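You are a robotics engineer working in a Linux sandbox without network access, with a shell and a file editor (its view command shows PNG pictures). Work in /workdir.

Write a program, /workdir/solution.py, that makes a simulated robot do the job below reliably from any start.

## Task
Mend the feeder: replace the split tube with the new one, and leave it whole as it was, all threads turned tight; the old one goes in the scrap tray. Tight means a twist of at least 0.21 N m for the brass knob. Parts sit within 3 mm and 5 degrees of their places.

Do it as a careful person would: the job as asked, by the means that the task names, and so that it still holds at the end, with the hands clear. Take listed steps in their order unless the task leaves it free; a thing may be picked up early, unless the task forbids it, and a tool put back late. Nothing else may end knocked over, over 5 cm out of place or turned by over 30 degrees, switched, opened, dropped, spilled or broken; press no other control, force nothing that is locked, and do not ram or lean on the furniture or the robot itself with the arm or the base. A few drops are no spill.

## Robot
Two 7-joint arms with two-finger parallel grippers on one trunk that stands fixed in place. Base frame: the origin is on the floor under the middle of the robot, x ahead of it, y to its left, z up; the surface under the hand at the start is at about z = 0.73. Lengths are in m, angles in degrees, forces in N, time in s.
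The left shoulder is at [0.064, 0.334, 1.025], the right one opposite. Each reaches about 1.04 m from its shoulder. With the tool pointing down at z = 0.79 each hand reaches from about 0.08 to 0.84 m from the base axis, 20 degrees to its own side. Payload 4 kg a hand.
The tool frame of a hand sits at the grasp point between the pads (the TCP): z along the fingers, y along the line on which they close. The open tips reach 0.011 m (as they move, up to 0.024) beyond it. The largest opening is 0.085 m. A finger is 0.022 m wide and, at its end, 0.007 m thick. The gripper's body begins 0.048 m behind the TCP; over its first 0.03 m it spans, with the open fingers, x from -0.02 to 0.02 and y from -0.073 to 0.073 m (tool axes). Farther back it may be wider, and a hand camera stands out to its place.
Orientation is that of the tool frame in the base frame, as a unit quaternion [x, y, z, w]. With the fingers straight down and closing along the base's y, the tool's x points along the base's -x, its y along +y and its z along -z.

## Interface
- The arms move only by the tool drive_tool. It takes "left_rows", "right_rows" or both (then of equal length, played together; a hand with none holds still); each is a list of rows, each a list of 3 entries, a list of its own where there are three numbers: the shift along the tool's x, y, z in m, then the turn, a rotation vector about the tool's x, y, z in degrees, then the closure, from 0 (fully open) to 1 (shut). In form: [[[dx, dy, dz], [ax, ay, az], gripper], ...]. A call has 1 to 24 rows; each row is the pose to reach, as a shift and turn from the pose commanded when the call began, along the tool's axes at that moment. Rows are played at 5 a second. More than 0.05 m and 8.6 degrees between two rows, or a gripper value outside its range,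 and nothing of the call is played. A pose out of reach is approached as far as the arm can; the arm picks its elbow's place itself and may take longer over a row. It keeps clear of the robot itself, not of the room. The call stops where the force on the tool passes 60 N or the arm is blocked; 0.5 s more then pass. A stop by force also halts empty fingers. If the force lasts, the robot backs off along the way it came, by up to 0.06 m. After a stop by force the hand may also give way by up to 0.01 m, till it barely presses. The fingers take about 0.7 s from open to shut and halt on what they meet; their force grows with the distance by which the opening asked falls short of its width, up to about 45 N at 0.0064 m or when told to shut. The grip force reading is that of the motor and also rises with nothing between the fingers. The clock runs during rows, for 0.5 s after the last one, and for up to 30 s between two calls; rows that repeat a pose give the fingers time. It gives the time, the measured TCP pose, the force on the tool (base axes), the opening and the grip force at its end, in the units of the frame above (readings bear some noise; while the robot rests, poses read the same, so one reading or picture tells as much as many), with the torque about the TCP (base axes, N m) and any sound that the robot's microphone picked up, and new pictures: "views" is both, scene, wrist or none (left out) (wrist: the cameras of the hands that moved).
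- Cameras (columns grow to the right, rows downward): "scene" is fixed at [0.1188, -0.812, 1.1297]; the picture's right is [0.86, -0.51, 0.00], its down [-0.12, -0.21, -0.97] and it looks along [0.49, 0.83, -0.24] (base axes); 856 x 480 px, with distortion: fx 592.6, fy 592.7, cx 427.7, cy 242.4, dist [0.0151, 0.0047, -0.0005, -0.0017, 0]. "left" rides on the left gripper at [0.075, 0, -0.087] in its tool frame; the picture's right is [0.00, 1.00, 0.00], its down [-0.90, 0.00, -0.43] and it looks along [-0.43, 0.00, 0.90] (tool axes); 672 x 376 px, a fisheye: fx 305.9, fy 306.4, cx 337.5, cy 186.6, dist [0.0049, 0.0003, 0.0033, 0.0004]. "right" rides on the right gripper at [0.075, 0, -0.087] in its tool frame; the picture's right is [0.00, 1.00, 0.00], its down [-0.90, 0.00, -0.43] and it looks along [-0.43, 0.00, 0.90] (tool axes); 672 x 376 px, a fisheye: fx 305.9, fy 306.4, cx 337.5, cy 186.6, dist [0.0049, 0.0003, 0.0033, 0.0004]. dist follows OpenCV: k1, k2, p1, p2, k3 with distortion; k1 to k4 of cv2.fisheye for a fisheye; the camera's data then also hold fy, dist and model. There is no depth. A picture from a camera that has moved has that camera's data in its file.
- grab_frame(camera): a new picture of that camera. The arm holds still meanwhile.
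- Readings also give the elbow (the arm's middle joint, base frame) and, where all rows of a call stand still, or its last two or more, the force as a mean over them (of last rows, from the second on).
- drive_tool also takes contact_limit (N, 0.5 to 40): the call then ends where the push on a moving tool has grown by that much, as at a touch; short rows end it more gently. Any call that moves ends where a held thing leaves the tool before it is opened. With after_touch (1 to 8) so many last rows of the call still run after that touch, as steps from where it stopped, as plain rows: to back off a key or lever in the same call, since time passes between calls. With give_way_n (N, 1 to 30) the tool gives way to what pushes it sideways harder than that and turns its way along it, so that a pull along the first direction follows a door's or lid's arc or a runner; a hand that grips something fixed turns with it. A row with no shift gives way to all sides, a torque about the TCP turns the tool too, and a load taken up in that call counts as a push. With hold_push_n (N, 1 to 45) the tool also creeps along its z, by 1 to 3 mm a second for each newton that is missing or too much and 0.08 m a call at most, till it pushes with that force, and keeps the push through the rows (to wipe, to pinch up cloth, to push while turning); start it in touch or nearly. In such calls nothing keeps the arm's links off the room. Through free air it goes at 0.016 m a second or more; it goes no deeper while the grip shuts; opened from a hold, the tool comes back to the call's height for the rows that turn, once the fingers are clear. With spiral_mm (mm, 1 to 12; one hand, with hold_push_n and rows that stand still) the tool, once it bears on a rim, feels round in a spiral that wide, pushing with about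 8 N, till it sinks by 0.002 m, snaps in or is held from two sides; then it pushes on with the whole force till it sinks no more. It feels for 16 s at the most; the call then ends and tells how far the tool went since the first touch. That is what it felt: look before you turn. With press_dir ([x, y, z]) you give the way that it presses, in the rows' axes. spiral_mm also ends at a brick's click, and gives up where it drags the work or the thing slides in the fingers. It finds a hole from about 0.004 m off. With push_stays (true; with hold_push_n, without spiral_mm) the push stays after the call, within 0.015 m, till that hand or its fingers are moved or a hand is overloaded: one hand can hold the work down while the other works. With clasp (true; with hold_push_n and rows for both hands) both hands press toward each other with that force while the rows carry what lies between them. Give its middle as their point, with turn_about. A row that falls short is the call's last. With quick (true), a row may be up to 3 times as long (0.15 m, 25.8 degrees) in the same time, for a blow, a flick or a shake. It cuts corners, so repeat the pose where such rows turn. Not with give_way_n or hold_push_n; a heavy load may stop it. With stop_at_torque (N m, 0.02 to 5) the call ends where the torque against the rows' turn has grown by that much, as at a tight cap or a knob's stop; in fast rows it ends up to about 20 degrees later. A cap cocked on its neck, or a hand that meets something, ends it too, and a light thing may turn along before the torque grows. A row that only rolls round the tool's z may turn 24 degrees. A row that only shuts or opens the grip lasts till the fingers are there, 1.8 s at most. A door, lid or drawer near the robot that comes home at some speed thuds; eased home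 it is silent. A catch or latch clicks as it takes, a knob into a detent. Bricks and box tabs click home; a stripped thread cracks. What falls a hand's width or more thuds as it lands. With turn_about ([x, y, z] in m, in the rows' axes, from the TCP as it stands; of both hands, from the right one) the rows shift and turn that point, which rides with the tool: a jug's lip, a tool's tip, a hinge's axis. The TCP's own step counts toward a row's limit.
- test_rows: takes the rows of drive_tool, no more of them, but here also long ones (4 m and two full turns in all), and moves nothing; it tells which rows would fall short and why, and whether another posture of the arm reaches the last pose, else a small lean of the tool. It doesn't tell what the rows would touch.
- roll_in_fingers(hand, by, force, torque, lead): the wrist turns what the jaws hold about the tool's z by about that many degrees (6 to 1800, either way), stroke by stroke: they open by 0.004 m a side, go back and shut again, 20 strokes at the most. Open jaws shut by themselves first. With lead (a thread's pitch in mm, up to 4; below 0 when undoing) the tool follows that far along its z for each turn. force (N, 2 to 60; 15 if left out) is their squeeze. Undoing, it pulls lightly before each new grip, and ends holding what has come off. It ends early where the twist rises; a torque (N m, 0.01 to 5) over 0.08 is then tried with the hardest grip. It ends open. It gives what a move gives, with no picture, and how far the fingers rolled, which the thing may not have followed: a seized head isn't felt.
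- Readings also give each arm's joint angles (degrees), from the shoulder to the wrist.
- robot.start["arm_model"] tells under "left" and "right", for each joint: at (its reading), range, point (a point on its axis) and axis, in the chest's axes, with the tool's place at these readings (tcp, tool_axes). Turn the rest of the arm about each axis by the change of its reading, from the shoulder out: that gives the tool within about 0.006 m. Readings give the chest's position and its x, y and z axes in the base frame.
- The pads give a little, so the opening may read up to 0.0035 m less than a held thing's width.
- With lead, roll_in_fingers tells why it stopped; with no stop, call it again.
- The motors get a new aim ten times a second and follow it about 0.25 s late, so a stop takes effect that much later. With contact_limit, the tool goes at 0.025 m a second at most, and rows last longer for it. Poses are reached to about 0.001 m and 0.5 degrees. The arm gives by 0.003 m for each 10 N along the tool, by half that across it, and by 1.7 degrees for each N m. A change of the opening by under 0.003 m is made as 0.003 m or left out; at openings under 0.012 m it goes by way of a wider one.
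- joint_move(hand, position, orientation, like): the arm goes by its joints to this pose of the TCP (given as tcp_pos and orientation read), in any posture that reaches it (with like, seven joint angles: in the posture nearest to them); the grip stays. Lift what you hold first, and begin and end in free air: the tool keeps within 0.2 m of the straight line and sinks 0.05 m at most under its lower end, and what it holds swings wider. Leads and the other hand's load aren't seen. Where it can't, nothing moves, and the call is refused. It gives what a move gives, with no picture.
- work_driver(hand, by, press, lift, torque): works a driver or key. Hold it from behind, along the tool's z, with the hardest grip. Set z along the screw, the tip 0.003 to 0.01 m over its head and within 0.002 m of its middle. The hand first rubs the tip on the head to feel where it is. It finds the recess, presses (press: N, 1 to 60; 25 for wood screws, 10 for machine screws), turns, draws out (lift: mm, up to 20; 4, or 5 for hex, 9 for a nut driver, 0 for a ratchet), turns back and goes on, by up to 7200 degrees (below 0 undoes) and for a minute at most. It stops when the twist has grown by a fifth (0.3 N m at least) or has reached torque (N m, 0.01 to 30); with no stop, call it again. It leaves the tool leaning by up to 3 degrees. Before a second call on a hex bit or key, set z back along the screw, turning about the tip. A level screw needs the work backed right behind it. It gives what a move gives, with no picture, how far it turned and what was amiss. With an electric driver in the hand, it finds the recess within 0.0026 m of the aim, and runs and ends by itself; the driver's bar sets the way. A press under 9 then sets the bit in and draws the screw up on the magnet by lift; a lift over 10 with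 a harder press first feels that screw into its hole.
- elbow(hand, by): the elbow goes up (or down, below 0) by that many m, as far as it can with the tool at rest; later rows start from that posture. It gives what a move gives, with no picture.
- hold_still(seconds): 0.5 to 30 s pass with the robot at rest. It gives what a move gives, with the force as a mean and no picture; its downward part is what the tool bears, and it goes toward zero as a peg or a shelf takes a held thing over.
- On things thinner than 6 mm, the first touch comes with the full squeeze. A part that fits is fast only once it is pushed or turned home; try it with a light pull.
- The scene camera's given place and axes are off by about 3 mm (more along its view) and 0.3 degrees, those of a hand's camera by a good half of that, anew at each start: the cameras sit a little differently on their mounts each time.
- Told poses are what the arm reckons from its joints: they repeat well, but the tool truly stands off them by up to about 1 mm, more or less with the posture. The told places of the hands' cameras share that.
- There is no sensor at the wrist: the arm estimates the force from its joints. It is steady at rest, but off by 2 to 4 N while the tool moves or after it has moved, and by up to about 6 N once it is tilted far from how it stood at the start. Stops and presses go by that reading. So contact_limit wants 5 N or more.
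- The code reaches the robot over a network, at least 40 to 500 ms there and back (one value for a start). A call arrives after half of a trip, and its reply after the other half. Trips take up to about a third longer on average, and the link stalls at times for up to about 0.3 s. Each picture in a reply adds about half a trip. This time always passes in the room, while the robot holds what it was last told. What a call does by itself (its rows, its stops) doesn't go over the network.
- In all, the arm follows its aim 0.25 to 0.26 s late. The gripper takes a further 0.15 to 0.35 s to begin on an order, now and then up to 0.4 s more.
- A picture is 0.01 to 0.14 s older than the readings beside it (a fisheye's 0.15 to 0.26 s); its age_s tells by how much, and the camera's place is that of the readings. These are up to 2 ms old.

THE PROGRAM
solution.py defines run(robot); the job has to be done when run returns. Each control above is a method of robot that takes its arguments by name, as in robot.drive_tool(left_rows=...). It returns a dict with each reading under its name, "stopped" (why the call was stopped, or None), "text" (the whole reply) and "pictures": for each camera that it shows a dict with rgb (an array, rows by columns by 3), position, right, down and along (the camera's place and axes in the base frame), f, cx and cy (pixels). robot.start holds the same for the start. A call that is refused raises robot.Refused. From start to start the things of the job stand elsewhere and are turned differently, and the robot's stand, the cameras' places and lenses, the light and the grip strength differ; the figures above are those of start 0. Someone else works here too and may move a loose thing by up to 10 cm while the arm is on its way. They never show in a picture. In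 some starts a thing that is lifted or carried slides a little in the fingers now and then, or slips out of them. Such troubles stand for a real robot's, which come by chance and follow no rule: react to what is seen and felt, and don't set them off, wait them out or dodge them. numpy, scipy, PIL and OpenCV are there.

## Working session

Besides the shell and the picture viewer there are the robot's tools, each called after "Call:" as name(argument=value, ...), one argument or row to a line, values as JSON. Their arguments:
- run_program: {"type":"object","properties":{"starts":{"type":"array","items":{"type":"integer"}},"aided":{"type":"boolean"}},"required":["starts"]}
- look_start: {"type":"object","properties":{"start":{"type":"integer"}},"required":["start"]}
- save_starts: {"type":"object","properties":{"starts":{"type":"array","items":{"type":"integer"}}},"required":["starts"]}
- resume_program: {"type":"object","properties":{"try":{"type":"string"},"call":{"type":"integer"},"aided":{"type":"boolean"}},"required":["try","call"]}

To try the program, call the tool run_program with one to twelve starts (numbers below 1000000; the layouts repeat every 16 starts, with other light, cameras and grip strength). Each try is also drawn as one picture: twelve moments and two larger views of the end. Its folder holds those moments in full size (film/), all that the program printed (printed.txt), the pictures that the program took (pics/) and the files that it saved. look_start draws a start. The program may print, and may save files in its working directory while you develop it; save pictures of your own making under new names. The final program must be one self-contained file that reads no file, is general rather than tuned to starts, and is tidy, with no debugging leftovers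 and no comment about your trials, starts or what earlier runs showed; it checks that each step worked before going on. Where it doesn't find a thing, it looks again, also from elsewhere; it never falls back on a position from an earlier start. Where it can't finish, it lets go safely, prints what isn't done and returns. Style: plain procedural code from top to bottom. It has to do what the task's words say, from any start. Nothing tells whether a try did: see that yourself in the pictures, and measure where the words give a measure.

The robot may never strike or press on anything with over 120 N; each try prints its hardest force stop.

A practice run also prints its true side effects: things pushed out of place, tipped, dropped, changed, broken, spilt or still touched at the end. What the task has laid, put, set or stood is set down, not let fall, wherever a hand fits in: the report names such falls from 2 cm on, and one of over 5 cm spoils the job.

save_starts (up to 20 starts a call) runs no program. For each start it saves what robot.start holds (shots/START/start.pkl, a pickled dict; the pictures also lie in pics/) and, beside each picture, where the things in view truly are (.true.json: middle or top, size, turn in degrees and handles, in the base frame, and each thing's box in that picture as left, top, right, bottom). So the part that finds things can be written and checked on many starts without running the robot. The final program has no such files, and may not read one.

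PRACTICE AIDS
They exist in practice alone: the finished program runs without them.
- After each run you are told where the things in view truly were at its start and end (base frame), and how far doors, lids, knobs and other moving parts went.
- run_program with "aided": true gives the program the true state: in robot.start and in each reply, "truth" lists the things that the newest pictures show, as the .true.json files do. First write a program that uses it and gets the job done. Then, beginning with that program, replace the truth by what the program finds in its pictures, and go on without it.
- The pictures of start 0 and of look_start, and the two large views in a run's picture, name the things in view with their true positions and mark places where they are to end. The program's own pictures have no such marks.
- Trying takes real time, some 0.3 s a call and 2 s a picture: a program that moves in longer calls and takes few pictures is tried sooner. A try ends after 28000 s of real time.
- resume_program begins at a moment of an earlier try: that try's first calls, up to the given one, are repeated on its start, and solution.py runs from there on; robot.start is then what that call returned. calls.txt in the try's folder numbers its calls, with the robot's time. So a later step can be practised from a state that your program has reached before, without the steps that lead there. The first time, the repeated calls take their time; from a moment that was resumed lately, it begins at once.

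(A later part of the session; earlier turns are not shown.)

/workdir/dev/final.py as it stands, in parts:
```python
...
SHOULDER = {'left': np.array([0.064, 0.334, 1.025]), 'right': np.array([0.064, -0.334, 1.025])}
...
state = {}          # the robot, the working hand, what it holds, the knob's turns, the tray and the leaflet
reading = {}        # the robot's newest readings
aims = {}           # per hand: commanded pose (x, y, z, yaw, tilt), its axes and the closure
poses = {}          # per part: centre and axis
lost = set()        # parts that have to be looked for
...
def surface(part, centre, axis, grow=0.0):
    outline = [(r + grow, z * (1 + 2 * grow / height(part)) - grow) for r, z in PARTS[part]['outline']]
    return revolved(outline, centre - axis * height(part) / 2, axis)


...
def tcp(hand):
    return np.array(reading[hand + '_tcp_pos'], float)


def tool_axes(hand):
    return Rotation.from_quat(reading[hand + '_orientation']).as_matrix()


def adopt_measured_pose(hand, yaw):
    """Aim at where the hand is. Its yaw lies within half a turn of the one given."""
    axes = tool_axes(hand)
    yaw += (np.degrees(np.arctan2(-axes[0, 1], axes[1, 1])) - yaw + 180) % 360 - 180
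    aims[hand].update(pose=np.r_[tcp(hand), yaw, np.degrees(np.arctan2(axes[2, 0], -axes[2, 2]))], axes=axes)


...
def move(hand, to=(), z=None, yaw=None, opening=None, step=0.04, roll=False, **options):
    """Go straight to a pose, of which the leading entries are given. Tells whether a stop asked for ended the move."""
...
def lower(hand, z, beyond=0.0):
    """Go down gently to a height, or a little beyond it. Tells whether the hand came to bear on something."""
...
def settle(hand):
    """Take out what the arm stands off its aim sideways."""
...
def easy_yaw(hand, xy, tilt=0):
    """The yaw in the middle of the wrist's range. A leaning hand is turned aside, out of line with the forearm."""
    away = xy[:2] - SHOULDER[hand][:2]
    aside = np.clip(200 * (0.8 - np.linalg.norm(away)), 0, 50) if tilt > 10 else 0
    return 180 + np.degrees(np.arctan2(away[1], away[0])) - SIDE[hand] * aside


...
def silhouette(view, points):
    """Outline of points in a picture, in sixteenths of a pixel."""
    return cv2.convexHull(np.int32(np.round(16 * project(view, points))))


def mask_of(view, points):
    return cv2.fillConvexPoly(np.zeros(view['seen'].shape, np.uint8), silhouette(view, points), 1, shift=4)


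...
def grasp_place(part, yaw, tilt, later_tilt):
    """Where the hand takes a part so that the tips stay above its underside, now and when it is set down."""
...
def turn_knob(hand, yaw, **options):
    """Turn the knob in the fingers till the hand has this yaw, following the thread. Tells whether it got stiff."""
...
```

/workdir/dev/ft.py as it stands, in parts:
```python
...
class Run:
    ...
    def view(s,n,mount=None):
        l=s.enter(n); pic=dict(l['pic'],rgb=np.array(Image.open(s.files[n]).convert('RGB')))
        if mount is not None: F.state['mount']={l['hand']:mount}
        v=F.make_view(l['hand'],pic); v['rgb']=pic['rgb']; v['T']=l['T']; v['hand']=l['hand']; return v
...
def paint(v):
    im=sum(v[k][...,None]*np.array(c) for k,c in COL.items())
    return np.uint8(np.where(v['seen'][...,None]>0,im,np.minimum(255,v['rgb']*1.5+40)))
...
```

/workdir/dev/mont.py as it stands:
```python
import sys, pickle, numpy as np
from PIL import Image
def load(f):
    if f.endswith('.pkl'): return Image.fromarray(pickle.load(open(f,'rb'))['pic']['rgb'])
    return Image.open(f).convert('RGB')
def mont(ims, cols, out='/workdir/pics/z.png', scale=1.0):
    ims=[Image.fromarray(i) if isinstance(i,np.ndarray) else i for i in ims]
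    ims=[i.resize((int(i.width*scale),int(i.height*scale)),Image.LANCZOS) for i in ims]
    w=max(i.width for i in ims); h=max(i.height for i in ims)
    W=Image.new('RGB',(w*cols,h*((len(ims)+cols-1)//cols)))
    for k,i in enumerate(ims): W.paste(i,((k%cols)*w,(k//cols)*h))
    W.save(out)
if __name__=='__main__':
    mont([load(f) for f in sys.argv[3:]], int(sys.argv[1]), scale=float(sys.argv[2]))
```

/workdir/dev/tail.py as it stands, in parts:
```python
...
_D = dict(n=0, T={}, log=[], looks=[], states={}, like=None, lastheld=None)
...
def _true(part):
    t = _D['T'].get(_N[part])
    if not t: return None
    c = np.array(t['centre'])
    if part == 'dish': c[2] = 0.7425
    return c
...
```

Call:
run_program(
  starts=[12,15,17,25,28,30,42,43],
  aided=true,
)

```text
start 12: the program ran to its end; ended at 1469 s after 974 calls; force stops 0; side effects: none; picture: runs/024_start12/film.png
truly, at the start (base frame, m): feeder dish middle [0.678, -0.065, 0.819], turned -96.0 degrees; new tube middle [0.629, -0.262, 0.78], turned -63.0 degrees; copper roof middle [0.678, -0.065, 0.875], turned -96.0 degrees; brass knob middle [0.678, -0.065, 0.909], turned -96.0 degrees; split tube middle [0.678, -0.065, 0.79], turned -96.0 degrees; feeder scrap top [0.63, 0.25, 0.734], turned -90.0 degrees; scrap tray middle [0.63, 0.25, 0.747], turned -90.0 degrees
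truly, at the end (base frame, m): feeder dish middle [0.676, -0.064, 0.819], turned -94.0 degrees; new tube middle [0.677, -0.064, 0.79], turned -69.0 degrees; copper roof middle [0.676, -0.064, 0.875], turned -87.0 degrees; brass knob middle [0.676, -0.064, 0.909], turned -104.0 degrees; split tube middle [0.635, 0.255, 0.784], turned -105.0 degrees; feeder scrap top [0.63, 0.25, 0.734], turned -90.0 degrees; scrap tray middle [0.63, 0.25, 0.747], turned -90.0 degrees
Trying again: something has been moved: roof
Trying again: something has been moved: roof
Trying again: something has been moved: roof
Trying again: something has been moved: roof
Trying again: something has been moved: roof
Trying again: something has been moved: roof
Trying again: something has been moved: roof
Trying again: something has been moved: roof
Trying again: something has been moved: roof
Trying again: something has been moved: roof
Trying again: something has been moved: roof
Trying again: something has been moved: roof
Trying again: something has been moved: roof
Trying again: something has been moved: roof
Trying again: something has been moved: roof
Trying again: something has been moved: roof
Trying again: something has been moved: roof
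Trying again: something has been moved: roof
Trying again: something has been moved: roof
Trying again: something has been moved: roof
Trying again: something has been moved: roof
Trying again: something has been moved: roof
Trying again: something has been moved: roof
Trying again: something has been moved: roof
Trying again: something has been moved: roof
The feeder is mended and the split tube is in the scrap tray.
time 1469 calls 974 spirals 1

start 15: the program ran to its end; ended at 627 s after 322 calls; force stops 0; side effects: none; picture: runs/024_start15/film.png
truly, at the start (base frame, m): feeder dish middle [0.536, -0.055, 0.819], turned -77.0 degrees; new tube middle [0.703, -0.103, 0.78], turned 41.0 degrees; wooden collar middle [0.536, -0.055, 0.843], turned -77.0 degrees; copper roof middle [0.536, -0.055, 0.875], turned -77.0 degrees; brass knob middle [0.536, -0.055, 0.909], turned -77.0 degrees; split tube middle [0.536, -0.055, 0.79], turned -77.0 degrees; feeder scrap top [0.63, 0.25, 0.734], turned -90.0 degrees; scrap tray middle [0.63, 0.25, 0.747], turned -90.0 degrees
truly, at the end (base frame, m): feeder dish middle [0.537, -0.054, 0.819], turned -77.0 degrees; new tube middle [0.537, -0.052, 0.79], turned 81.0 degrees; wooden collar middle [0.537, -0.053, 0.843], turned -78.0 degrees; copper roof middle [0.538, -0.053, 0.875], turned -66.0 degrees; brass knob middle [0.537, -0.054, 0.909], turned -96.0 degrees; split tube middle [0.637, 0.253, 0.784], turned -50.0 degrees; feeder scrap top [0.63, 0.25, 0.734], turned -90.0 degrees; scrap tray middle [0.63, 0.25, 0.747], turned -90.0 degrees
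The feeder is mended and the split tube is in the scrap tray.
time 626 calls 322 spirals 0

start 17: the program ran to its end; ended at 677 s after 346 calls; force stops 0; side effects: none; picture: runs/024_start17/film.png
truly, at the start (base frame, m): feeder dish middle [0.509, 0.07, 0.819], turned -78.0 degrees; new tube middle [0.521, -0.095, 0.78], turned 131.0 degrees; copper roof middle [0.509, 0.07, 0.875], turned -78.0 degrees; brass knob middle [0.509, 0.07, 0.909], turned -78.0 degrees; split tube middle [0.509, 0.07, 0.79], turned -78.0 degrees; feeder scrap top [0.63, 0.3, 0.734], turned -90.0 degrees; scrap tray middle [0.63, 0.3, 0.747], turned -90.0 degrees
truly, at the end (base frame, m): feeder dish middle [0.508, 0.069, 0.819], turned -77.0 degrees; new tube middle [0.509, 0.069, 0.79], turned 135.0 degrees; copper roof middle [0.507, 0.07, 0.875], turned -74.0 degrees; brass knob middle [0.508, 0.069, 0.909], turned -119.0 degrees; split tube middle [0.637, 0.304, 0.784], turned -44.0 degrees; feeder scrap top [0.63, 0.3, 0.734], turned -90.0 degrees; scrap tray middle [0.63, 0.3, 0.747], turned -90.0 degrees
Trying again: the collar slipped out of the fingers
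The feeder is mended and the split tube is in the scrap tray.
time 676 calls 346 spirals 2

start 25: the program ran to its end; ended at 782 s after 430 calls; force stops 0; side effects: none; picture: runs/024_start25/film.png
truly, at the start (base frame, m): feeder dish middle [0.516, -0.145, 0.819], turned -67.0 degrees; new tube middle [0.675, -0.16, 0.78], turned 37.0 degrees; copper roof middle [0.516, -0.145, 0.875], turned -67.0 degrees; brass knob middle [0.516, -0.145, 0.909], turned -67.0 degrees; split tube middle [0.516, -0.145, 0.79], turned -67.0 degrees; feeder scrap top [0.63, 0.15, 0.734], turned -90.0 degrees
truly, at the end (base frame, m): feeder dish middle [0.519, -0.151, 0.819], turned -119.0 degrees; new tube middle [0.518, -0.151, 0.79], turned 11.0 degrees; copper roof middle [0.519, -0.151, 0.875], turned -105.0 degrees; brass knob middle [0.519, -0.151, 0.909], turned 29.0 degrees; split tube middle [0.632, 0.157, 0.784], turned -48.0 degrees; feeder scrap top [0.63, 0.15, 0.734], turned -90.0 degrees
Trying again: the knob slipped out of the fingers
Trying again: the knob slipped out of the fingers
The feeder is mended and the split tube is in the scrap tray.
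time 781 calls 430 spirals 1

start 28: the program ran to its end; ended at 710 s after 393 calls; force stops 0; side effects: none; picture: runs/024_start28/film.png
truly, at the start (base frame, m): feeder dish middle [0.678, -0.065, 0.819], turned -96.0 degrees; new tube middle [0.629, -0.262, 0.78], turned -63.0 degrees; copper roof middle [0.678, -0.065, 0.875], turned -96.0 degrees; brass knob middle [0.678, -0.065, 0.909], turned -96.0 degrees; split tube middle [0.678, -0.065, 0.79], turned -96.0 degrees; feeder scrap top [0.63, 0.25, 0.734], turned -90.0 degrees
truly, at the end (base frame, m): feeder dish middle [0.678, -0.065, 0.819], turned -96.0 degrees; new tube middle [0.678, -0.064, 0.79], turned -71.0 degrees; copper roof middle [0.678, -0.064, 0.875], turned -88.0 degrees; brass knob middle [0.678, -0.065, 0.909], turned -25.0 degrees; split tube middle [0.634, 0.253, 0.784], turned -105.0 degrees; feeder scrap top [0.63, 0.25, 0.734], turned -90.0 degrees; scrap tray middle [0.63, 0.25, 0.747], turned -90.0 degrees
Trying again: the knob slipped out of the fingers
Trying again: the knob is not tight yet
The feeder is mended and the split tube is in the scrap tray.
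time 709 calls 393 spirals 0

start 30: the program ran to its end; ended at 224 s after 214 calls; force stops 0; side effects: none; picture: runs/024_start30/film.png
truly, at the start (base frame, m): feeder dish middle [0.723, -0.177, 0.819], turned -4.0 degrees; new tube middle [0.665, -0.433, 0.78], turned 66.0 degrees; copper roof middle [0.723, -0.177, 0.875], turned -4.0 degrees; brass knob middle [0.723, -0.177, 0.909], turned -4.0 degrees; split tube middle [0.723, -0.177, 0.79], turned -4.0 degrees; feeder scrap top [0.73, 0.15, 0.734], turned -90.0 degrees; scrap tray middle [0.73, 0.15, 0.747], turned -90.0 degrees
truly, at the end (base frame, m): feeder dish middle [0.723, -0.177, 0.819], turned -4.0 degrees; new tube middle [0.665, -0.433, 0.78], turned 66.0 degrees; copper roof middle [0.723, -0.177, 0.875], turned -4.0 degrees; brass knob middle [0.723, -0.177, 0.909], turned -4.0 degrees; split tube middle [0.723, -0.177, 0.79], turned -4.0 degrees; feeder scrap top [0.73, 0.15, 0.734], turned -90.0 degrees
Trying again: the knob is out of reach
Trying again: the knob is out of reach
Trying again: the knob is out of reach
Trying again: the knob is out of reach
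Trying again: the knob is out of reach
Trying again: the knob is out of reach
Trying again: the knob is out of reach
Trying again: the knob is out of reach
Trying again: the knob is out of reach
Trying again: the knob is out of reach
Trying again: the knob is out of reach
Trying again: the knob is out of reach
Trying again: the knob is out of reach
Trying again: the knob is out of reach
Trying again: the knob is out of reach
Trying again: the knob is out of reach
Trying again: the knob is out of reach
Trying again: the knob is out of reach
Trying again: the knob is out of reach
Trying again: the knob is out of reach
Trying again: the knob is out of reach
Trying again: the knob is out of reach
Trying again: the knob is out of reach
Trying again: the knob is out of reach
Trying again: the knob is out of reach
Trying again: the knob is out of reach
Trying again: the knob is out of reach
Trying again: the knob is out of reach
Trying again: the knob is out of reach
Trying again: the knob is out of reach
Trying again: the knob is out of reach
Trying again: the knob is out of reach
Trying again: the knob is out of reach
Trying again: the knob is out of reach
Trying again: the knob is out of reach
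Trying again: the knob is out of reach
Trying again: the knob is out of reach
Trying again: the knob is out of reach
Trying again: the knob is out of reach
Trying again: the knob is out of reach
Trying again: the knob is out of reach
Trying again: the knob is out of reach
Trying again: the knob is out of reach
Trying again: the knob is out of reach
Trying again: the knob is out of reach
Trying again: the knob is out of reach
Trying again: the knob is out of reach
Trying again: the knob is out of reach
Trying again: the knob is out of reach
Trying again: the knob is out of reach
Trying again: the knob is out of reach
Trying again: the knob is out of reach
Trying again: the knob is out of reach
Trying again: the knob is out of reach
Trying again: the knob is out of reach
Trying again: the knob is out of reach
Trying again: the knob is out of reach
Trying again: the knob is out of reach
Trying again: the knob is out of reach
Not done: gave up with split tube, collar, roof, knob on the rod and the knob not tight
time 224 calls 214 spirals 0

start 42: the program ran to its end; ended at 560 s after 334 calls; force stops 0; side effects: none; picture: runs/024_start42/film.png
truly, at the start (base frame, m): feeder dish middle [0.603, -0.031, 0.819], turned -106.0 degrees; new tube middle [0.547, -0.201, 0.78], turned -128.0 degrees; copper roof middle [0.603, -0.031, 0.875], turned -106.0 degrees; brass knob middle [0.603, -0.031, 0.909], turned -106.0 degrees; split tube middle [0.603, -0.031, 0.79], turned -106.0 degrees; feeder scrap top [0.63, 0.25, 0.734], turned -90.0 degrees; scrap tray middle [0.63, 0.25, 0.747], turned -90.0 degrees
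truly, at the end (base frame, m): feeder dish middle [0.603, -0.031, 0.819], turned -106.0 degrees; new tube middle [0.602, -0.032, 0.79], turned -127.0 degrees; copper roof middle [0.602, -0.031, 0.875], turned -100.0 degrees; brass knob middle [0.603, -0.031, 0.909], turned -110.0 degrees; split tube middle [0.635, 0.253, 0.784], turned -95.0 degrees; feeder scrap top [0.63, 0.25, 0.734], turned -90.0 degrees; scrap tray middle [0.63, 0.25, 0.747], turned -90.0 degrees
The feeder is mended and the split tube is in the scrap tray.
time 560 calls 334 spirals 0

start 43: the program ran to its end; ended at 616 s after 369 calls; force stops 0; side effects: none; picture: runs/024_start43/film.png
truly, at the start (base frame, m): feeder dish middle [0.597, -0.216, 0.819], turned -85.0 degrees; new tube middle [0.461, -0.302, 0.78], turned 6.0 degrees; wooden collar middle [0.597, -0.216, 0.843], turned -85.0 degrees; copper roof middle [0.597, -0.216, 0.875], turned -85.0 degrees; brass knob middle [0.597, -0.216, 0.909], turned -85.0 degrees; split tube middle [0.597, -0.216, 0.79], turned -85.0 degrees; feeder scrap top [0.63, 0.2, 0.734], turned -90.0 degrees; scrap tray middle [0.63, 0.2, 0.747], turned -90.0 degrees
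truly, at the end (base frame, m): feeder dish middle [0.597, -0.215, 0.819], turned -85.0 degrees; new tube middle [0.597, -0.215, 0.79], turned 15.0 degrees; wooden collar middle [0.597, -0.215, 0.843], turned -87.0 degrees; copper roof middle [0.598, -0.215, 0.875], turned -75.0 degrees; brass knob middle [0.597, -0.215, 0.909], turned -74.0 degrees; split tube middle [0.631, 0.204, 0.784], turned -96.0 degrees; feeder scrap top [0.63, 0.2, 0.734], turned -90.0 degrees
Trying again: the knob slipped out of the fingers
The feeder is mended and the split tube is in the scrap tray.
time 615 calls 369 spirals 1
```

```bash
cd /workdir && echo ---30; head -30 runs/024_start30/log.txt | cut -c1-260; echo ---25; grep -v "unwind\|next_carry" runs/024_start25/log.txt | tail -42 | cut -c1-230
```

```text
---30
  1    7.4 unwind right 
  2   15.2 unwind left 
  6   18.4 mount_error [2.576, -0.15, -1.765] 
 10   21.9 mount_error [-1.809, -1.585, 3.061] 
 12   21.9 find_tray [0.738, 0.156] [0.081, 0.063] [0.73, 0.15, 0.734] 
 16   26.7 check_feeder roof shift 10.2 like 0.856 err [1.5, -0.1, -0.0] tilt 0 
 18   28.0 check_feeder roof shift 0.1 like 0.885 err [1.4, -0.2, -0.0] tilt 0 
 18   28.0 find_on_rod new tube False like 0.885 
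 30   42.9 examine new tube [0.66, -0.424] True like 0.887 [0.665, -0.434, 0.78] [0.0, 0.0, 1.0] err [0.3, -0.7, 0.0] tilt 0 table 
 30   42.9 next_carry ('knob', 'table') 
 30   42.9 pick RAISED the knob is out of reach like 0.887
 33   49.0 let_go right [0.66, -0.424, 0.96, 71.413, 0.0] [16.9, 58.7, 76.2, 56.7, -56.7, 96.4, -70.5] 
 36   58.3 unwind right 
 36   58.3 recover the knob is out of reach 
 36   58.3 next_carry ('knob', 'table') 
 36   58.3 pick RAISED the knob is out of reach like 0.887
 39   61.1 let_go right [0.55, -0.38, 1.15, 180.087, 24.958] [-6.8, 6.6, 1.5, 85.6, -4.1, 63.1, 9.4] 
 40   62.0 recover the knob is out of reach 
 40   62.0 next_carry ('knob', 'table') 
 40   62.0 pick RAISED the knob is out of reach like 0.887
 43   64.7 let_go right [0.55, -0.38, 1.15, 180.0, 25.0] [-6.8, 6.6, 1.5, 85.6, -4.1, 63.1, 9.4] 
 43   64.7 recover the knob is out of reach 
 43   64.7 next_carry ('knob', 'table') 
 43   64.7 pick RAISED the knob is out of reach like 0.887
 46   67.6 let_go right [0.55, -0.38, 1.15, 180.0, 25.0] [-6.8, 6.6, 1.5, 85.6, -4.1, 63.1, 9.4] 
 46   67.6 recover the knob is out of reach 
 46   67.6 next_carry ('knob', 'table') 
 46   67.6 pick RAISED the knob is out of reach like 0.887
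 49   70.4 let_go right [0.55, -0.38, 1.15, 180.0, 25.0] [-6.8, 6.6, 1.5, 85.6, -4.1, 63.1, 9.4] 
 49   70.4 recover the knob is out of reach 
---25
374  630.8 check knob shift 1.5 like 0.793 err [0.2, 0.6, 0.5] tilt 0 rod 
381  644.6 check_feeder roof shift 2.1 like 0.87 err [2.3, 0.8, -0.0] tilt 0 
381  644.6 check knob shift 2.1 like 0.79 err [2.3, 0.8, 0.5] tilt 0 rod 
383  646.1 check_feeder roof shift 0.5 like 0.868 err [2.0, 0.4, -0.0] tilt 0 
383  646.1 check knob shift 0.5 like 0.798 err [2.0, 0.4, 0.5] tilt 0 rod 
394  665.5 MOVED feeder dish [0.517, -0.146, 0.819] [0.522, -0.143, 0.82] 1
394  665.5 MOVED new tube [0.516, -0.146, 0.79] [0.521, -0.143, 0.791] 1
394  665.5 MOVED copper roof [0.518, -0.146, 0.875] [0.522, -0.144, 0.876] 1
394  665.5 MOVED brass knob [0.517, -0.146, 0.916] [0.521, -0.144, 0.916] 1
398  679.2 MOVED feeder dish [0.522, -0.142, 0.819] [0.523, -0.15, 0.82] 1
398  679.2 MOVED new tube [0.521, -0.143, 0.79] [0.522, -0.15, 0.791] 1
398  679.2 MOVED copper roof [0.523, -0.143, 0.875] [0.523, -0.149, 0.876] 1
398  679.2 MOVED brass knob [0.522, -0.143, 0.915] [0.522, -0.149, 0.915] 1
402  692.7 MOVED feeder dish [0.523, -0.151, 0.819] [0.516, -0.147, 0.822] 2
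402  692.7 MOVED new tube [0.522, -0.151, 0.79] [0.514, -0.148, 0.793] 2
402  692.7 MOVED copper roof [0.524, -0.151, 0.875] [0.519, -0.146, 0.878] 2
402  692.7 MOVED brass knob [0.523, -0.151, 0.914] [0.52, -0.145, 0.916] 2
403  695.0 MOVED feeder dish [0.516, -0.147, 0.822] [0.514, -0.15, 0.819] 0
403  695.0 MOVED copper roof [0.519, -0.146, 0.878] [0.514, -0.15, 0.875] 0
403  695.0 MOVED brass knob [0.52, -0.145, 0.916] [0.514, -0.15, 0.913] 0
406  706.3 MOVED new tube [0.513, -0.149, 0.79] [0.512, -0.145, 0.791] 1
410  719.7 MOVED feeder dish [0.513, -0.145, 0.819] [0.523, -0.144, 0.823] 3
410  719.7 MOVED new tube [0.512, -0.145, 0.79] [0.523, -0.143, 0.793] 3
410  719.7 MOVED copper roof [0.513, -0.146, 0.875] [0.521, -0.146, 0.878] 3
410  719.7 MOVED brass knob [0.513, -0.145, 0.912] [0.52, -0.147, 0.915] 3
411  721.6 MOVED feeder dish [0.523, -0.144, 0.823] [0.526, -0.141, 0.819] 0
411  721.6 MOVED new tube [0.523, -0.143, 0.793] [0.525, -0.141, 0.79] 0
411  721.6 MOVED copper roof [0.521, -0.146, 0.878] [0.527, -0.142, 0.875] 0
411  721.6 MOVED brass knob [0.52, -0.147, 0.915] [0.526, -0.141, 0.911] 0
414  733.0 MOVED feeder dish [0.526, -0.142, 0.82] [0.521, -0.149, 0.821] 2
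414  733.0 MOVED new tube [0.525, -0.142, 0.79] [0.52, -0.149, 0.792] 2
414  733.0 MOVED copper roof [0.526, -0.143, 0.875] [0.522, -0.148, 0.877] 2
414  733.0 MOVED brass knob [0.526, -0.143, 0.912] [0.522, -0.147, 0.913] 2
415  735.8 MOVED copper roof [0.522, -0.148, 0.877] [0.519, -0.152, 0.875] 0
415  735.8 MOVED brass knob [0.522, -0.147, 0.913] [0.52, -0.151, 0.911] 0
422  772.7   ! roll_in_fingers ['fingers rolled: 198.0', 'strokes: 3', 'stopped: the twist at the wrist rose to the torque asked for'] [0.519, -0.15, 0.924]
425  776.6 let_go right [0.519, -0.15, 0.96, 99.007, -0.957] [37.2, 30.0, 26.1, 85.0, -14.5, 68.2, -89.8] 
426  776.6 check_feeder roof shift 6.3 like 0.876 err [0.1, -0.8, -0.0] tilt 0 
426  776.6 check knob shift 6.3 like 0.781 err [0.1, -0.8, 0.7] tilt 0 rod 
426  776.6 tighten None undone 0.0 
430  781.4 find_tray [0.634, 0.156] [0.081, 0.059] [0.63, 0.15, 0.734] 
430  781.4 check split tube shift 0.3 like 0.812 err [-0.3, -1.2, 0.0] tilt 0 tray 
```

```bash
cd /workdir && echo ---28; grep -v "unwind\|next_carry" runs/024_start28/log.txt | tail -16 | cut -c1-330; echo ---12; grep -v "unwind\|next_carry" runs/024_start12/log.txt | grep -m2 -B6 -A4 "pick RAISED" | cut -c1-200
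```

```text
---28
364  650.5 check_feeder roof shift 1.5 like 0.855 err [0.2, -0.4, -0.0] tilt 0 
364  650.5 check knob shift 1.5 like 0.783 err [0.2, -0.4, -0.2] tilt 0 rod 
364  650.5 tighten RAISED the knob is not tight yet like 0.783
367  653.3 let_go right [0.678, -0.065, 0.96, 43.327, -0.169] [27.4, 58.4, 19.8, 28.0, -16.9, 94.8, -154.9] 
367  653.3 recover the knob is not tight yet 
372  659.8 check_feeder roof shift 0.9 like 0.876 err [0.1, 0.6, -0.0] tilt 0 
372  659.8 check knob shift 0.9 like 0.786 err [0.1, 0.6, -0.2] tilt 0 rod 
374  660.9 check_feeder roof shift 0.2 like 0.875 err [0.1, 0.8, -0.0] tilt 0 
374  660.9 check knob shift 0.2 like 0.785 err [0.1, 0.8, -0.2] tilt 0 rod 
385  701.6   ! roll_in_fingers ['fingers rolled: 93.0', 'strokes: 3', 'stopped: the twist at the wrist rose to the torque asked for'] [0.678, -0.065, 0.923]
388  705.0 let_go right [0.678, -0.065, 0.96, 219.77, 0.03] [17.2, 60.7, -31.0, 26.5, 27.0, 96.0, 9.3] 
389  705.0 check_feeder roof shift 0.5 like 0.874 err [-0.4, 0.9, -0.0] tilt 0 
389  705.0 check knob shift 0.5 like 0.781 err [-0.4, 0.9, 0.7] tilt 0 rod 
389  705.0 tighten None undone 0.0 
393  709.4 find_tray [0.636, 0.254] [0.079, 0.061] [0.63, 0.25, 0.734] 
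393  709.4 check split tube shift 1.0 like 0.673 err [1.9, 0.4, 0.0] tilt 0 tray 
---12
184  341.6 push_over_rod new tube dz -0.0 in hand err [-0.2, -0.1, -0.2] tilt 0 
187  345.9 let_go right [0.678, -0.064, 0.96, 229.528, 40.0] [-0.1, 36.9, -21.8, 88.1, -21.8, 24.9, 53.0] 
188  345.9 check_feeder dish shift 0.9 like 0.795 err [-0.1, 0.2, -0.0] tilt 0 
188  345.9 check new tube shift 0.9 like 0.808 err [-1.1, 0.2, 0.0] tilt 0 rod 
194  354.7 check collar shift 0.8 like 0.766 err [0.9, 0.6, 0.0] tilt 0 table 
196  356.7 check collar shift 0.8 like 0.901 err [0.3, 0.0, 0.0] tilt 0 table 
197  356.7 pick RAISED something has been moved: roof like 0.901
200  361.0 let_go right [0.522, 0.082, 0.96, 222.294, 0.0] [38.4, 47.6, -8.1, 50.4, 6.0, 82.4, -2.6] 
200  361.0 recover something has been moved: roof 
202  362.9 find_on_rod roof False like 0.432 
214  377.8 examine roof [0.52, -0.18] True like 0.944 [0.519, -0.181, 0.751] [0.0, 0.0, 1.0] err [-1.0, -0.6, 0.0] tilt 0 table 
219  385.4 check collar shift 0.5 like 0.757 err [-0.2, -0.1, 0.0] tilt 0 table 
221  387.3 check collar shift 0.5 like 0.921 err [0.3, -0.3, 0.0] tilt 0 table 
222  387.3 pick RAISED something has been moved: roof like 0.921
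225  391.8 let_go right [0.521, 0.081, 0.96, 222.227, 0.0] [58.4, 50.8, 44.8, 52.3, -33.0, 87.2, 17.4] 
225  391.8 recover something has been moved: roof 
227  393.8 find_on_rod roof False like 0.415 
239  408.9 examine roof [0.52, -0.18] True like 0.941 [0.519, -0.18, 0.751] [0.0, 0.0, 1.0] err [-1.3, -0.4, 0.0] tilt 0 table 
```

```bash
cd /workdir && sed -n 383,424p runs/024_start25/calls.txt | cut -c1-200; grep -v "unwind\|next_carry" runs/024_start25/log.txt | grep -A14 "pick knob rod" | tail -16 | cut -c1-250; echo; grep -v "unwind\|next_carry" runs/024_start28/log.txt | tail -26 | head -11 | cut -c1-330
```

```text
383 646.4 s grab_frame
384 646.9 s grab_frame
385 648.7 s drive_tool
386 649.7 s drive_tool
387 650.7 s drive_tool
388 651.7 s drive_tool
389 654.1 s drive_tool
390 655.2 s drive_tool
391 656.2 s drive_tool
392 659.2 s drive_tool
393 660.8 s drive_tool
394 665.5 s drive_tool
395 668.1 s drive_tool
396 673.0 s drive_tool
397 674.5 s drive_tool
398 679.2 s drive_tool
399 681.6 s drive_tool
400 686.3 s drive_tool
401 687.9 s drive_tool
402 692.7 s drive_tool
403 695.0 s drive_tool
404 700.0 s drive_tool
405 701.5 s drive_tool
406 706.3 s drive_tool
407 708.6 s drive_tool
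408 713.4 s drive_tool
409 714.9 s drive_tool
410 719.7 s drive_tool
411 721.6 s drive_tool
412 726.4 s drive_tool
413 728.0 s drive_tool
414 733.0 s drive_tool
415 735.8 s drive_tool
416 740.7 s drive_tool
417 742.3 s drive_tool
418 745.7 s drive_tool
419 748.0 s drive_tool
420 750.6 s drive_tool
421 752.2 s drive_tool
422 772.7 s roll_in_fingers
423 773.6 s drive_tool
424 774.8 s drive_tool
--
356  590.6 pick knob rod True right [0.575, -0.309, 0.769, 182.799, 0.0] later 0 in hand err [1.1, -0.1, -0.3] tilt 0 [28.7, 54.1, 46.0, 92.9, -46.4, 53.6, 37.2] 
360  595.5 check_feeder roof shift 0.6 like 0.971 err [1.6, -0.1, -0.0] tilt 0 
365  601.8   ! drive_tool ['stopped in row 5 (right hand): TOUCH'] [0.519, -0.146, 0.935]
366  603.1   ! drive_tool ['stopped in row 3 (right hand): TOUCH'] [0.518, -0.146, 0.934]
367  620.6   ! drive_tool ['the right tool went since the first touch: [-0.0022, 0.0001, -0.0051]'] [0.517, -0.146, 0.929]
367  620.6 push_over_rod knob dz -1.5 in hand err [0.3, -0.6, 1.5] tilt 0 
373  630.8 let_go right [0.517, -0.146, 0.96, 57.567, 0.921] [63.2, 55.9, 90.2, 85.5, -55.0, 93.2, -99.1] 
374  630.8 check_feeder roof shift 1.5 like 0.863 err [0.2, 0.6, -0.0] tilt 0 
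374  630.8 check knob shift 1.5 like 0.793 err [0.2, 0.6, 0.5] tilt 0 rod 
381  644.6 check_feeder roof shift 2.1 like 0.87 err [2.3, 0.8, -0.0] tilt 0 
381  644.6 check knob shift 2.1 like 0.79 err [2.3, 0.8, 0.5] tilt 0 rod 
383  646.1 check_feeder roof shift 0.5 like 0.868 err [2.0, 0.4, -0.0] tilt 0 
383  646.1 check knob shift 0.5 like 0.798 err [2.0, 0.4, 0.5] tilt 0 rod 
394  665.5 MOVED feeder dish [0.517, -0.146, 0.819] [0.522, -0.143, 0.82] 1
394  665.5 MOVED new tube [0.516, -0.146, 0.79] [0.521, -0.143, 0.791] 1

331  520.7 let_go right [0.678, -0.064, 0.96, 58.718, 0.0] [31.7, 59.9, 40.6, 28.3, -34.6, 97.4, -134.8] 
332  520.7 check_feeder roof shift 1.6 like 0.847 err [-0.1, -0.7, -0.0] tilt 0 
332  520.7 check knob shift 1.6 like 0.804 err [-0.1, -0.7, 0.5] tilt 0 rod 
336  526.4 check_feeder roof shift 1.5 like 0.868 err [-0.1, 0.8, -0.0] tilt 0 
336  526.4 check knob shift 1.5 like 0.779 err [-0.1, 0.8, 0.5] tilt 0 rod 
338  527.6 check_feeder roof shift 0.3 like 0.871 err [-0.1, 1.1, -0.0] tilt 0 
338  527.6 check knob shift 0.3 like 0.772 err [-0.1, 1.1, 0.5] tilt 0 rod 
356  575.0   ! drive_tool ['stopped in row 6 (right hand): the torque grew by the amount asked'] [0.678, -0.065, 0.928]
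360  647.2   ! roll_in_fingers ['fingers rolled: 940.0', 'strokes: 6'] [0.678, -0.065, 0.924]
363  650.5 let_go right [0.678, -0.065, 0.96, 43.327, -0.169] [27.4, 58.4, 19.8, 28.0, -16.9, 94.8, -154.9] 
364  650.5 check_feeder roof shift 1.5 like 0.855 err [0.2, -0.4, -0.0] tilt 0 
```

View /workdir/runs/024_start25/film.png

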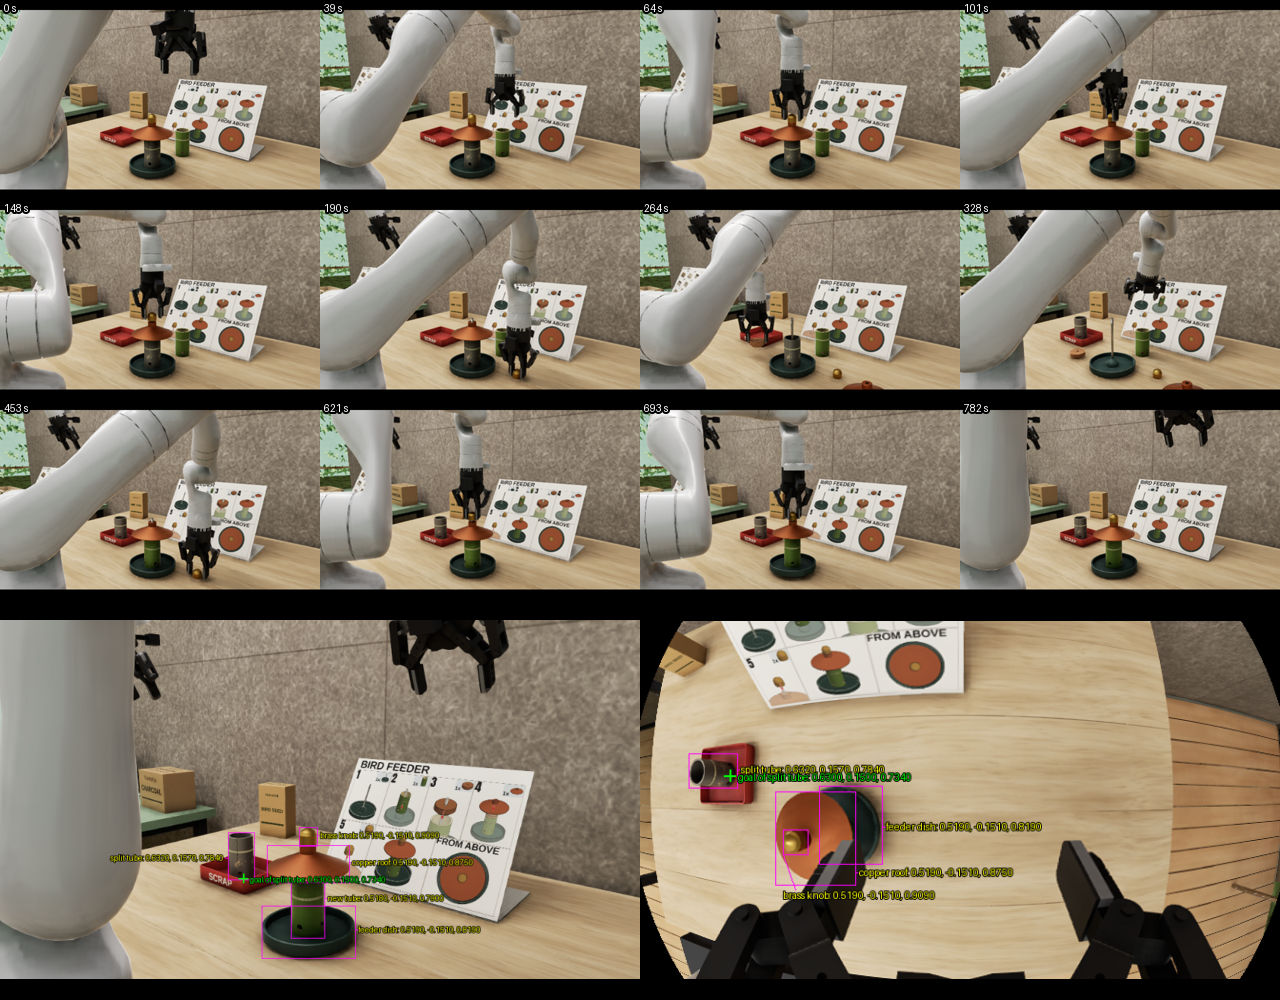

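```bash
cd /workdir && cat > dev/resume.py <<'EOF'


# ======================================================= resume harness
def restore(robot, rundir, n, yaws=None):
    x = pickle.load(open('/workdir/runs/' + rundir + '/looks.pkl', 'rb'))
    l = max((l for l in x['looks'] if l['n'] <= n), key=lambda l: l['n'])
    state.update(l['state'], leaflet=x['leaflet'], robot=robot)
    state.setdefault('taken', [])
    reading.update(l['reading']); reading.update(robot.start)
    poses.update(l['poses']); lost.update(l['lost']); _D['T'] = dict(l['T']); _D['n'] = n
    for h in SHOULDER:
        aims[h] = dict(closure=0.0)
        adopt_measured_pose(h, (yaws or {}).get(h, 180))
def _finish():
    open('log.txt', 'w').write('\n'.join(_D['log']) + '\n')
    pickle.dump(dict(looks=_D['looks'], leaflet=state.get('leaflet')), open('looks.pkl', 'wb'))
EOF
cat > /tmp/x.py <<'EOF'
def show(tag, hand):
    k = _true('knob'); A = tool_axes(hand)
    print(tag, 'tcp-aim', ((tcp(hand) - aims[hand]['pose'][:3]) * 1000).round(1), 'knob-tcp', ((k - tcp(hand))[:2] * 1000).round(1), 'F', np.round(reading[hand + '_ft_force'], 1), 'yaw', round(aims[hand]['pose'][3]), 'lean', np.degrees(A[:2, 2]).round(1), 'tilt', _D['T']['feeder dish']['tilt'], np.round(reading[hand + '_joint angles']).astype(int)[[0,2,4,6]])
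def run(robot):
    restore(robot, '024_start25', 384)
    hand = 'right'
    pose = grasp_place('knob', aims[hand]['pose'][3], 0, 0)
    move(hand, pose[:2], opening=0.046); settle(hand); lower(hand, pose[2]); settle(hand)
    middle = easy_yaw(hand, tcp(hand))
    show('start', hand)
    for i in range(3):
        move(hand, opening=0.046, views='wrist'); show('open ', hand)
        move(hand, yaw=middle + 145, roll=True, views='wrist'); show('back ', hand)
        move(hand, opening=0, views='wrist'); show('shut ', hand)
        for y in (48, -48, -145):
            turn_knob(hand, middle + y, stop_at_torque=0.35, views='wrist'); show('turn ', hand)
    _finish()
EOF
cat dev/final.py dev/tail.py dev/resume.py /tmp/x.py > solution.py
```

```text
(no output)
```

Call:
resume_program(
  try="024_start25",
  call=384,
  aided=true,
)

```text
start 25: the program ran to its end; ended at 699 s after 24 calls; force stops 0; side effects: feeder knob is still touched; picture: runs/025_start25/film.png
truly, at the start (base frame, m): feeder dish middle [0.516, -0.145, 0.819], turned -67.0 degrees; new tube middle [0.675, -0.16, 0.78], turned 37.0 degrees; copper roof middle [0.516, -0.145, 0.875], turned -67.0 degrees; brass knob middle [0.516, -0.145, 0.909], turned -67.0 degrees; split tube middle [0.516, -0.145, 0.79], turned -67.0 degrees; feeder scrap top [0.63, 0.15, 0.734], turned -90.0 degrees
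truly, at the end (base frame, m): feeder dish middle [0.518, -0.145, 0.819], turned -68.0 degrees; new tube middle [0.517, -0.145, 0.79], turned 62.0 degrees; copper roof middle [0.518, -0.145, 0.875], turned -53.0 degrees; brass knob middle [0.518, -0.145, 0.913], turned 161.0 degrees; split tube middle [0.632, 0.157, 0.784], turned -48.0 degrees; feeder scrap top [0.63, 0.15, 0.734], turned -90.0 degrees; bird feeder leaflet middle [0.869, -0.175, 0.863], turned -90.0 degrees; scrap tray middle [0.63, 0.15, 0.747], turned -90.0 degrees
start tcp-aim [-0.2 -0.2  0.4] knob-tcp [-1.8 -0.2] F [-0.5  2.1  1.2] yaw 202 lean [0.2 0. ] tilt 0 [ 14 -12   7  -5]
open  tcp-aim [-0.2 -0.1  0.3] knob-tcp [-1.8 -0.3] F [-0.4  2.1  1.2] yaw 202 lean [0.2 0. ] tilt 0 [ 14 -12   7  -5]
back  tcp-aim [ 0.4 -0.4  0.4] knob-tcp [-2.4  0. ] F [ 1.2 -0.6 -0.2] yaw 347 lean [0.  0.3] tilt 0 [-16 -81  56 102]
shut  tcp-aim [ 0.1 -0.3  0. ] knob-tcp [-2.1 -0.1] F [-0.2  0.7 -0.6] yaw 347 lean [-0.6  0.2] tilt 0 [-15 -80  55 103]
turn  tcp-aim [-1.9 -1.3  0.4] knob-tcp [-0.1  1.9] F [-3.8 -4.9 -0.5] yaw 250 lean [-0.5  0.2] tilt 0 [ 15 -10   5  44]
turn  tcp-aim [-1.9  2.1  0.7] knob-tcp [ 1.9 -1.5] F [-6.1  2.1 -1.2] yaw 154 lean [-0.6  0.8] tilt 0 [ 57  63 -40 -14]
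turn  tcp-aim [0.  2.4 0.2] knob-tcp [-1.  -1.8] F [-2.9  5.9  0.2] yaw 57 lean [0.3 0.4] tilt 0 [ 63  89 -58 -97]
open  tcp-aim [ 0.3 -0.5  0.7] knob-tcp [-1.3  1.1] F [-0.1  2.1 -0.5] yaw 57 lean [0.1 0.1] tilt 0 [ 63  89 -58 -97]
back  tcp-aim [ 0.8 -0.3  1.1] knob-tcp [-1.8  0.9] F [-1.2 -0.2 -0.2] yaw 347 lean [-0.3  0.2] tilt 0 [-15 -81  56 103]
shut  tcp-aim [0.6 1.  0.4] knob-tcp [-1.6 -0.4] F [ 0.7 -0.4 -0.5] yaw 347 lean [-0.3  0.2] tilt 0 [-15 -80  55 102]
turn  tcp-aim [-1.3  0.1  0.6] knob-tcp [0.3 1.5] F [-0.9 -1.5  4.1] yaw 250 lean [-0.5  0.3] tilt 0 [ 15 -10   5  44]
turn  tcp-aim [-2.3  1.9  1. ] knob-tcp [ 1.3 -1.3] F [-5.1  1.8 -1.1] yaw 154 lean [-0.5  0.8] tilt 0 [ 57  64 -40 -14]
turn  tcp-aim [-0.5  2.5  0.8] knob-tcp [-0.5 -1.9] F [-2.8  1.6  0.4] yaw 57 lean [-0.1  0.4] tilt 0 [ 63  89 -58 -97]
open  tcp-aim [0.  0.2 0.1] knob-tcp [-1.   0.4] F [2.5 1.2 1.1] yaw 57 lean [-0.4  0.2] tilt 0 [ 63  89 -58 -97]
back  tcp-aim [ 0.3 -0.5  0.9] knob-tcp [-1.3  1.1] F [0.  2.1 1.8] yaw 347 lean [-0.2  0.4] tilt 0 [-16 -81  56 103]
shut  tcp-aim [0.5 0.9 0.4] knob-tcp [-1.5 -0.3] F [2.8 4.2 0.3] yaw 347 lean [-0.3  0.3] tilt 0 [-15 -80  55 102]
turn  tcp-aim [-1.4 -0.   0.5] knob-tcp [0.4 0.6] F [-1.5 -0.5  2. ] yaw 250 lean [-0.4  0.4] tilt 0 [ 15 -10   6  44]
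turn  tcp-aim [-2.2  1.9  0.7] knob-tcp [ 1.2 -1.3] F [-3.5  3.   0.4] yaw 154 lean [-0.7  0.7] tilt 0 [ 57  64 -40 -14]
turn  tcp-aim [-0.4  2.6  0.5] knob-tcp [-0.6 -2. ] F [-0.5  2.8 -1.6] yaw 57 lean [-0.   0.5] tilt 0 [ 63  88 -58 -97]
```

```bash
cd /workdir && cat > /tmp/v.py <<'EOF'
import sys; sys.path.insert(0,'/workdir/dev')
from ft import *
r=Run('/workdir/runs/024_start12'); ims=[]
for n in (196,197):
    v=r.view(n); c,a=F.poses['roof']; m=F.mask_of(v,F.surface('roof',c,a))>0
    print(n,v['hand'],m.sum(),v['table'][m].mean())
    for im in (v['rgb'].copy(),paint(v)):
        cv2.polylines(im,[F.silhouette(v,F.surface('roof',c,a))],True,(0,0,255),1,cv2.LINE_AA,4); ims.append(im)
Image.fromarray(np.vstack([np.hstack(ims[:2]),np.hstack(ims[2:])])).resize((1000,560)).save('/workdir/pics/z.png')
EOF
python3 /tmp/v.py
```

```text
196 right 5991 0.0
197 left 2008 0.66124946
```

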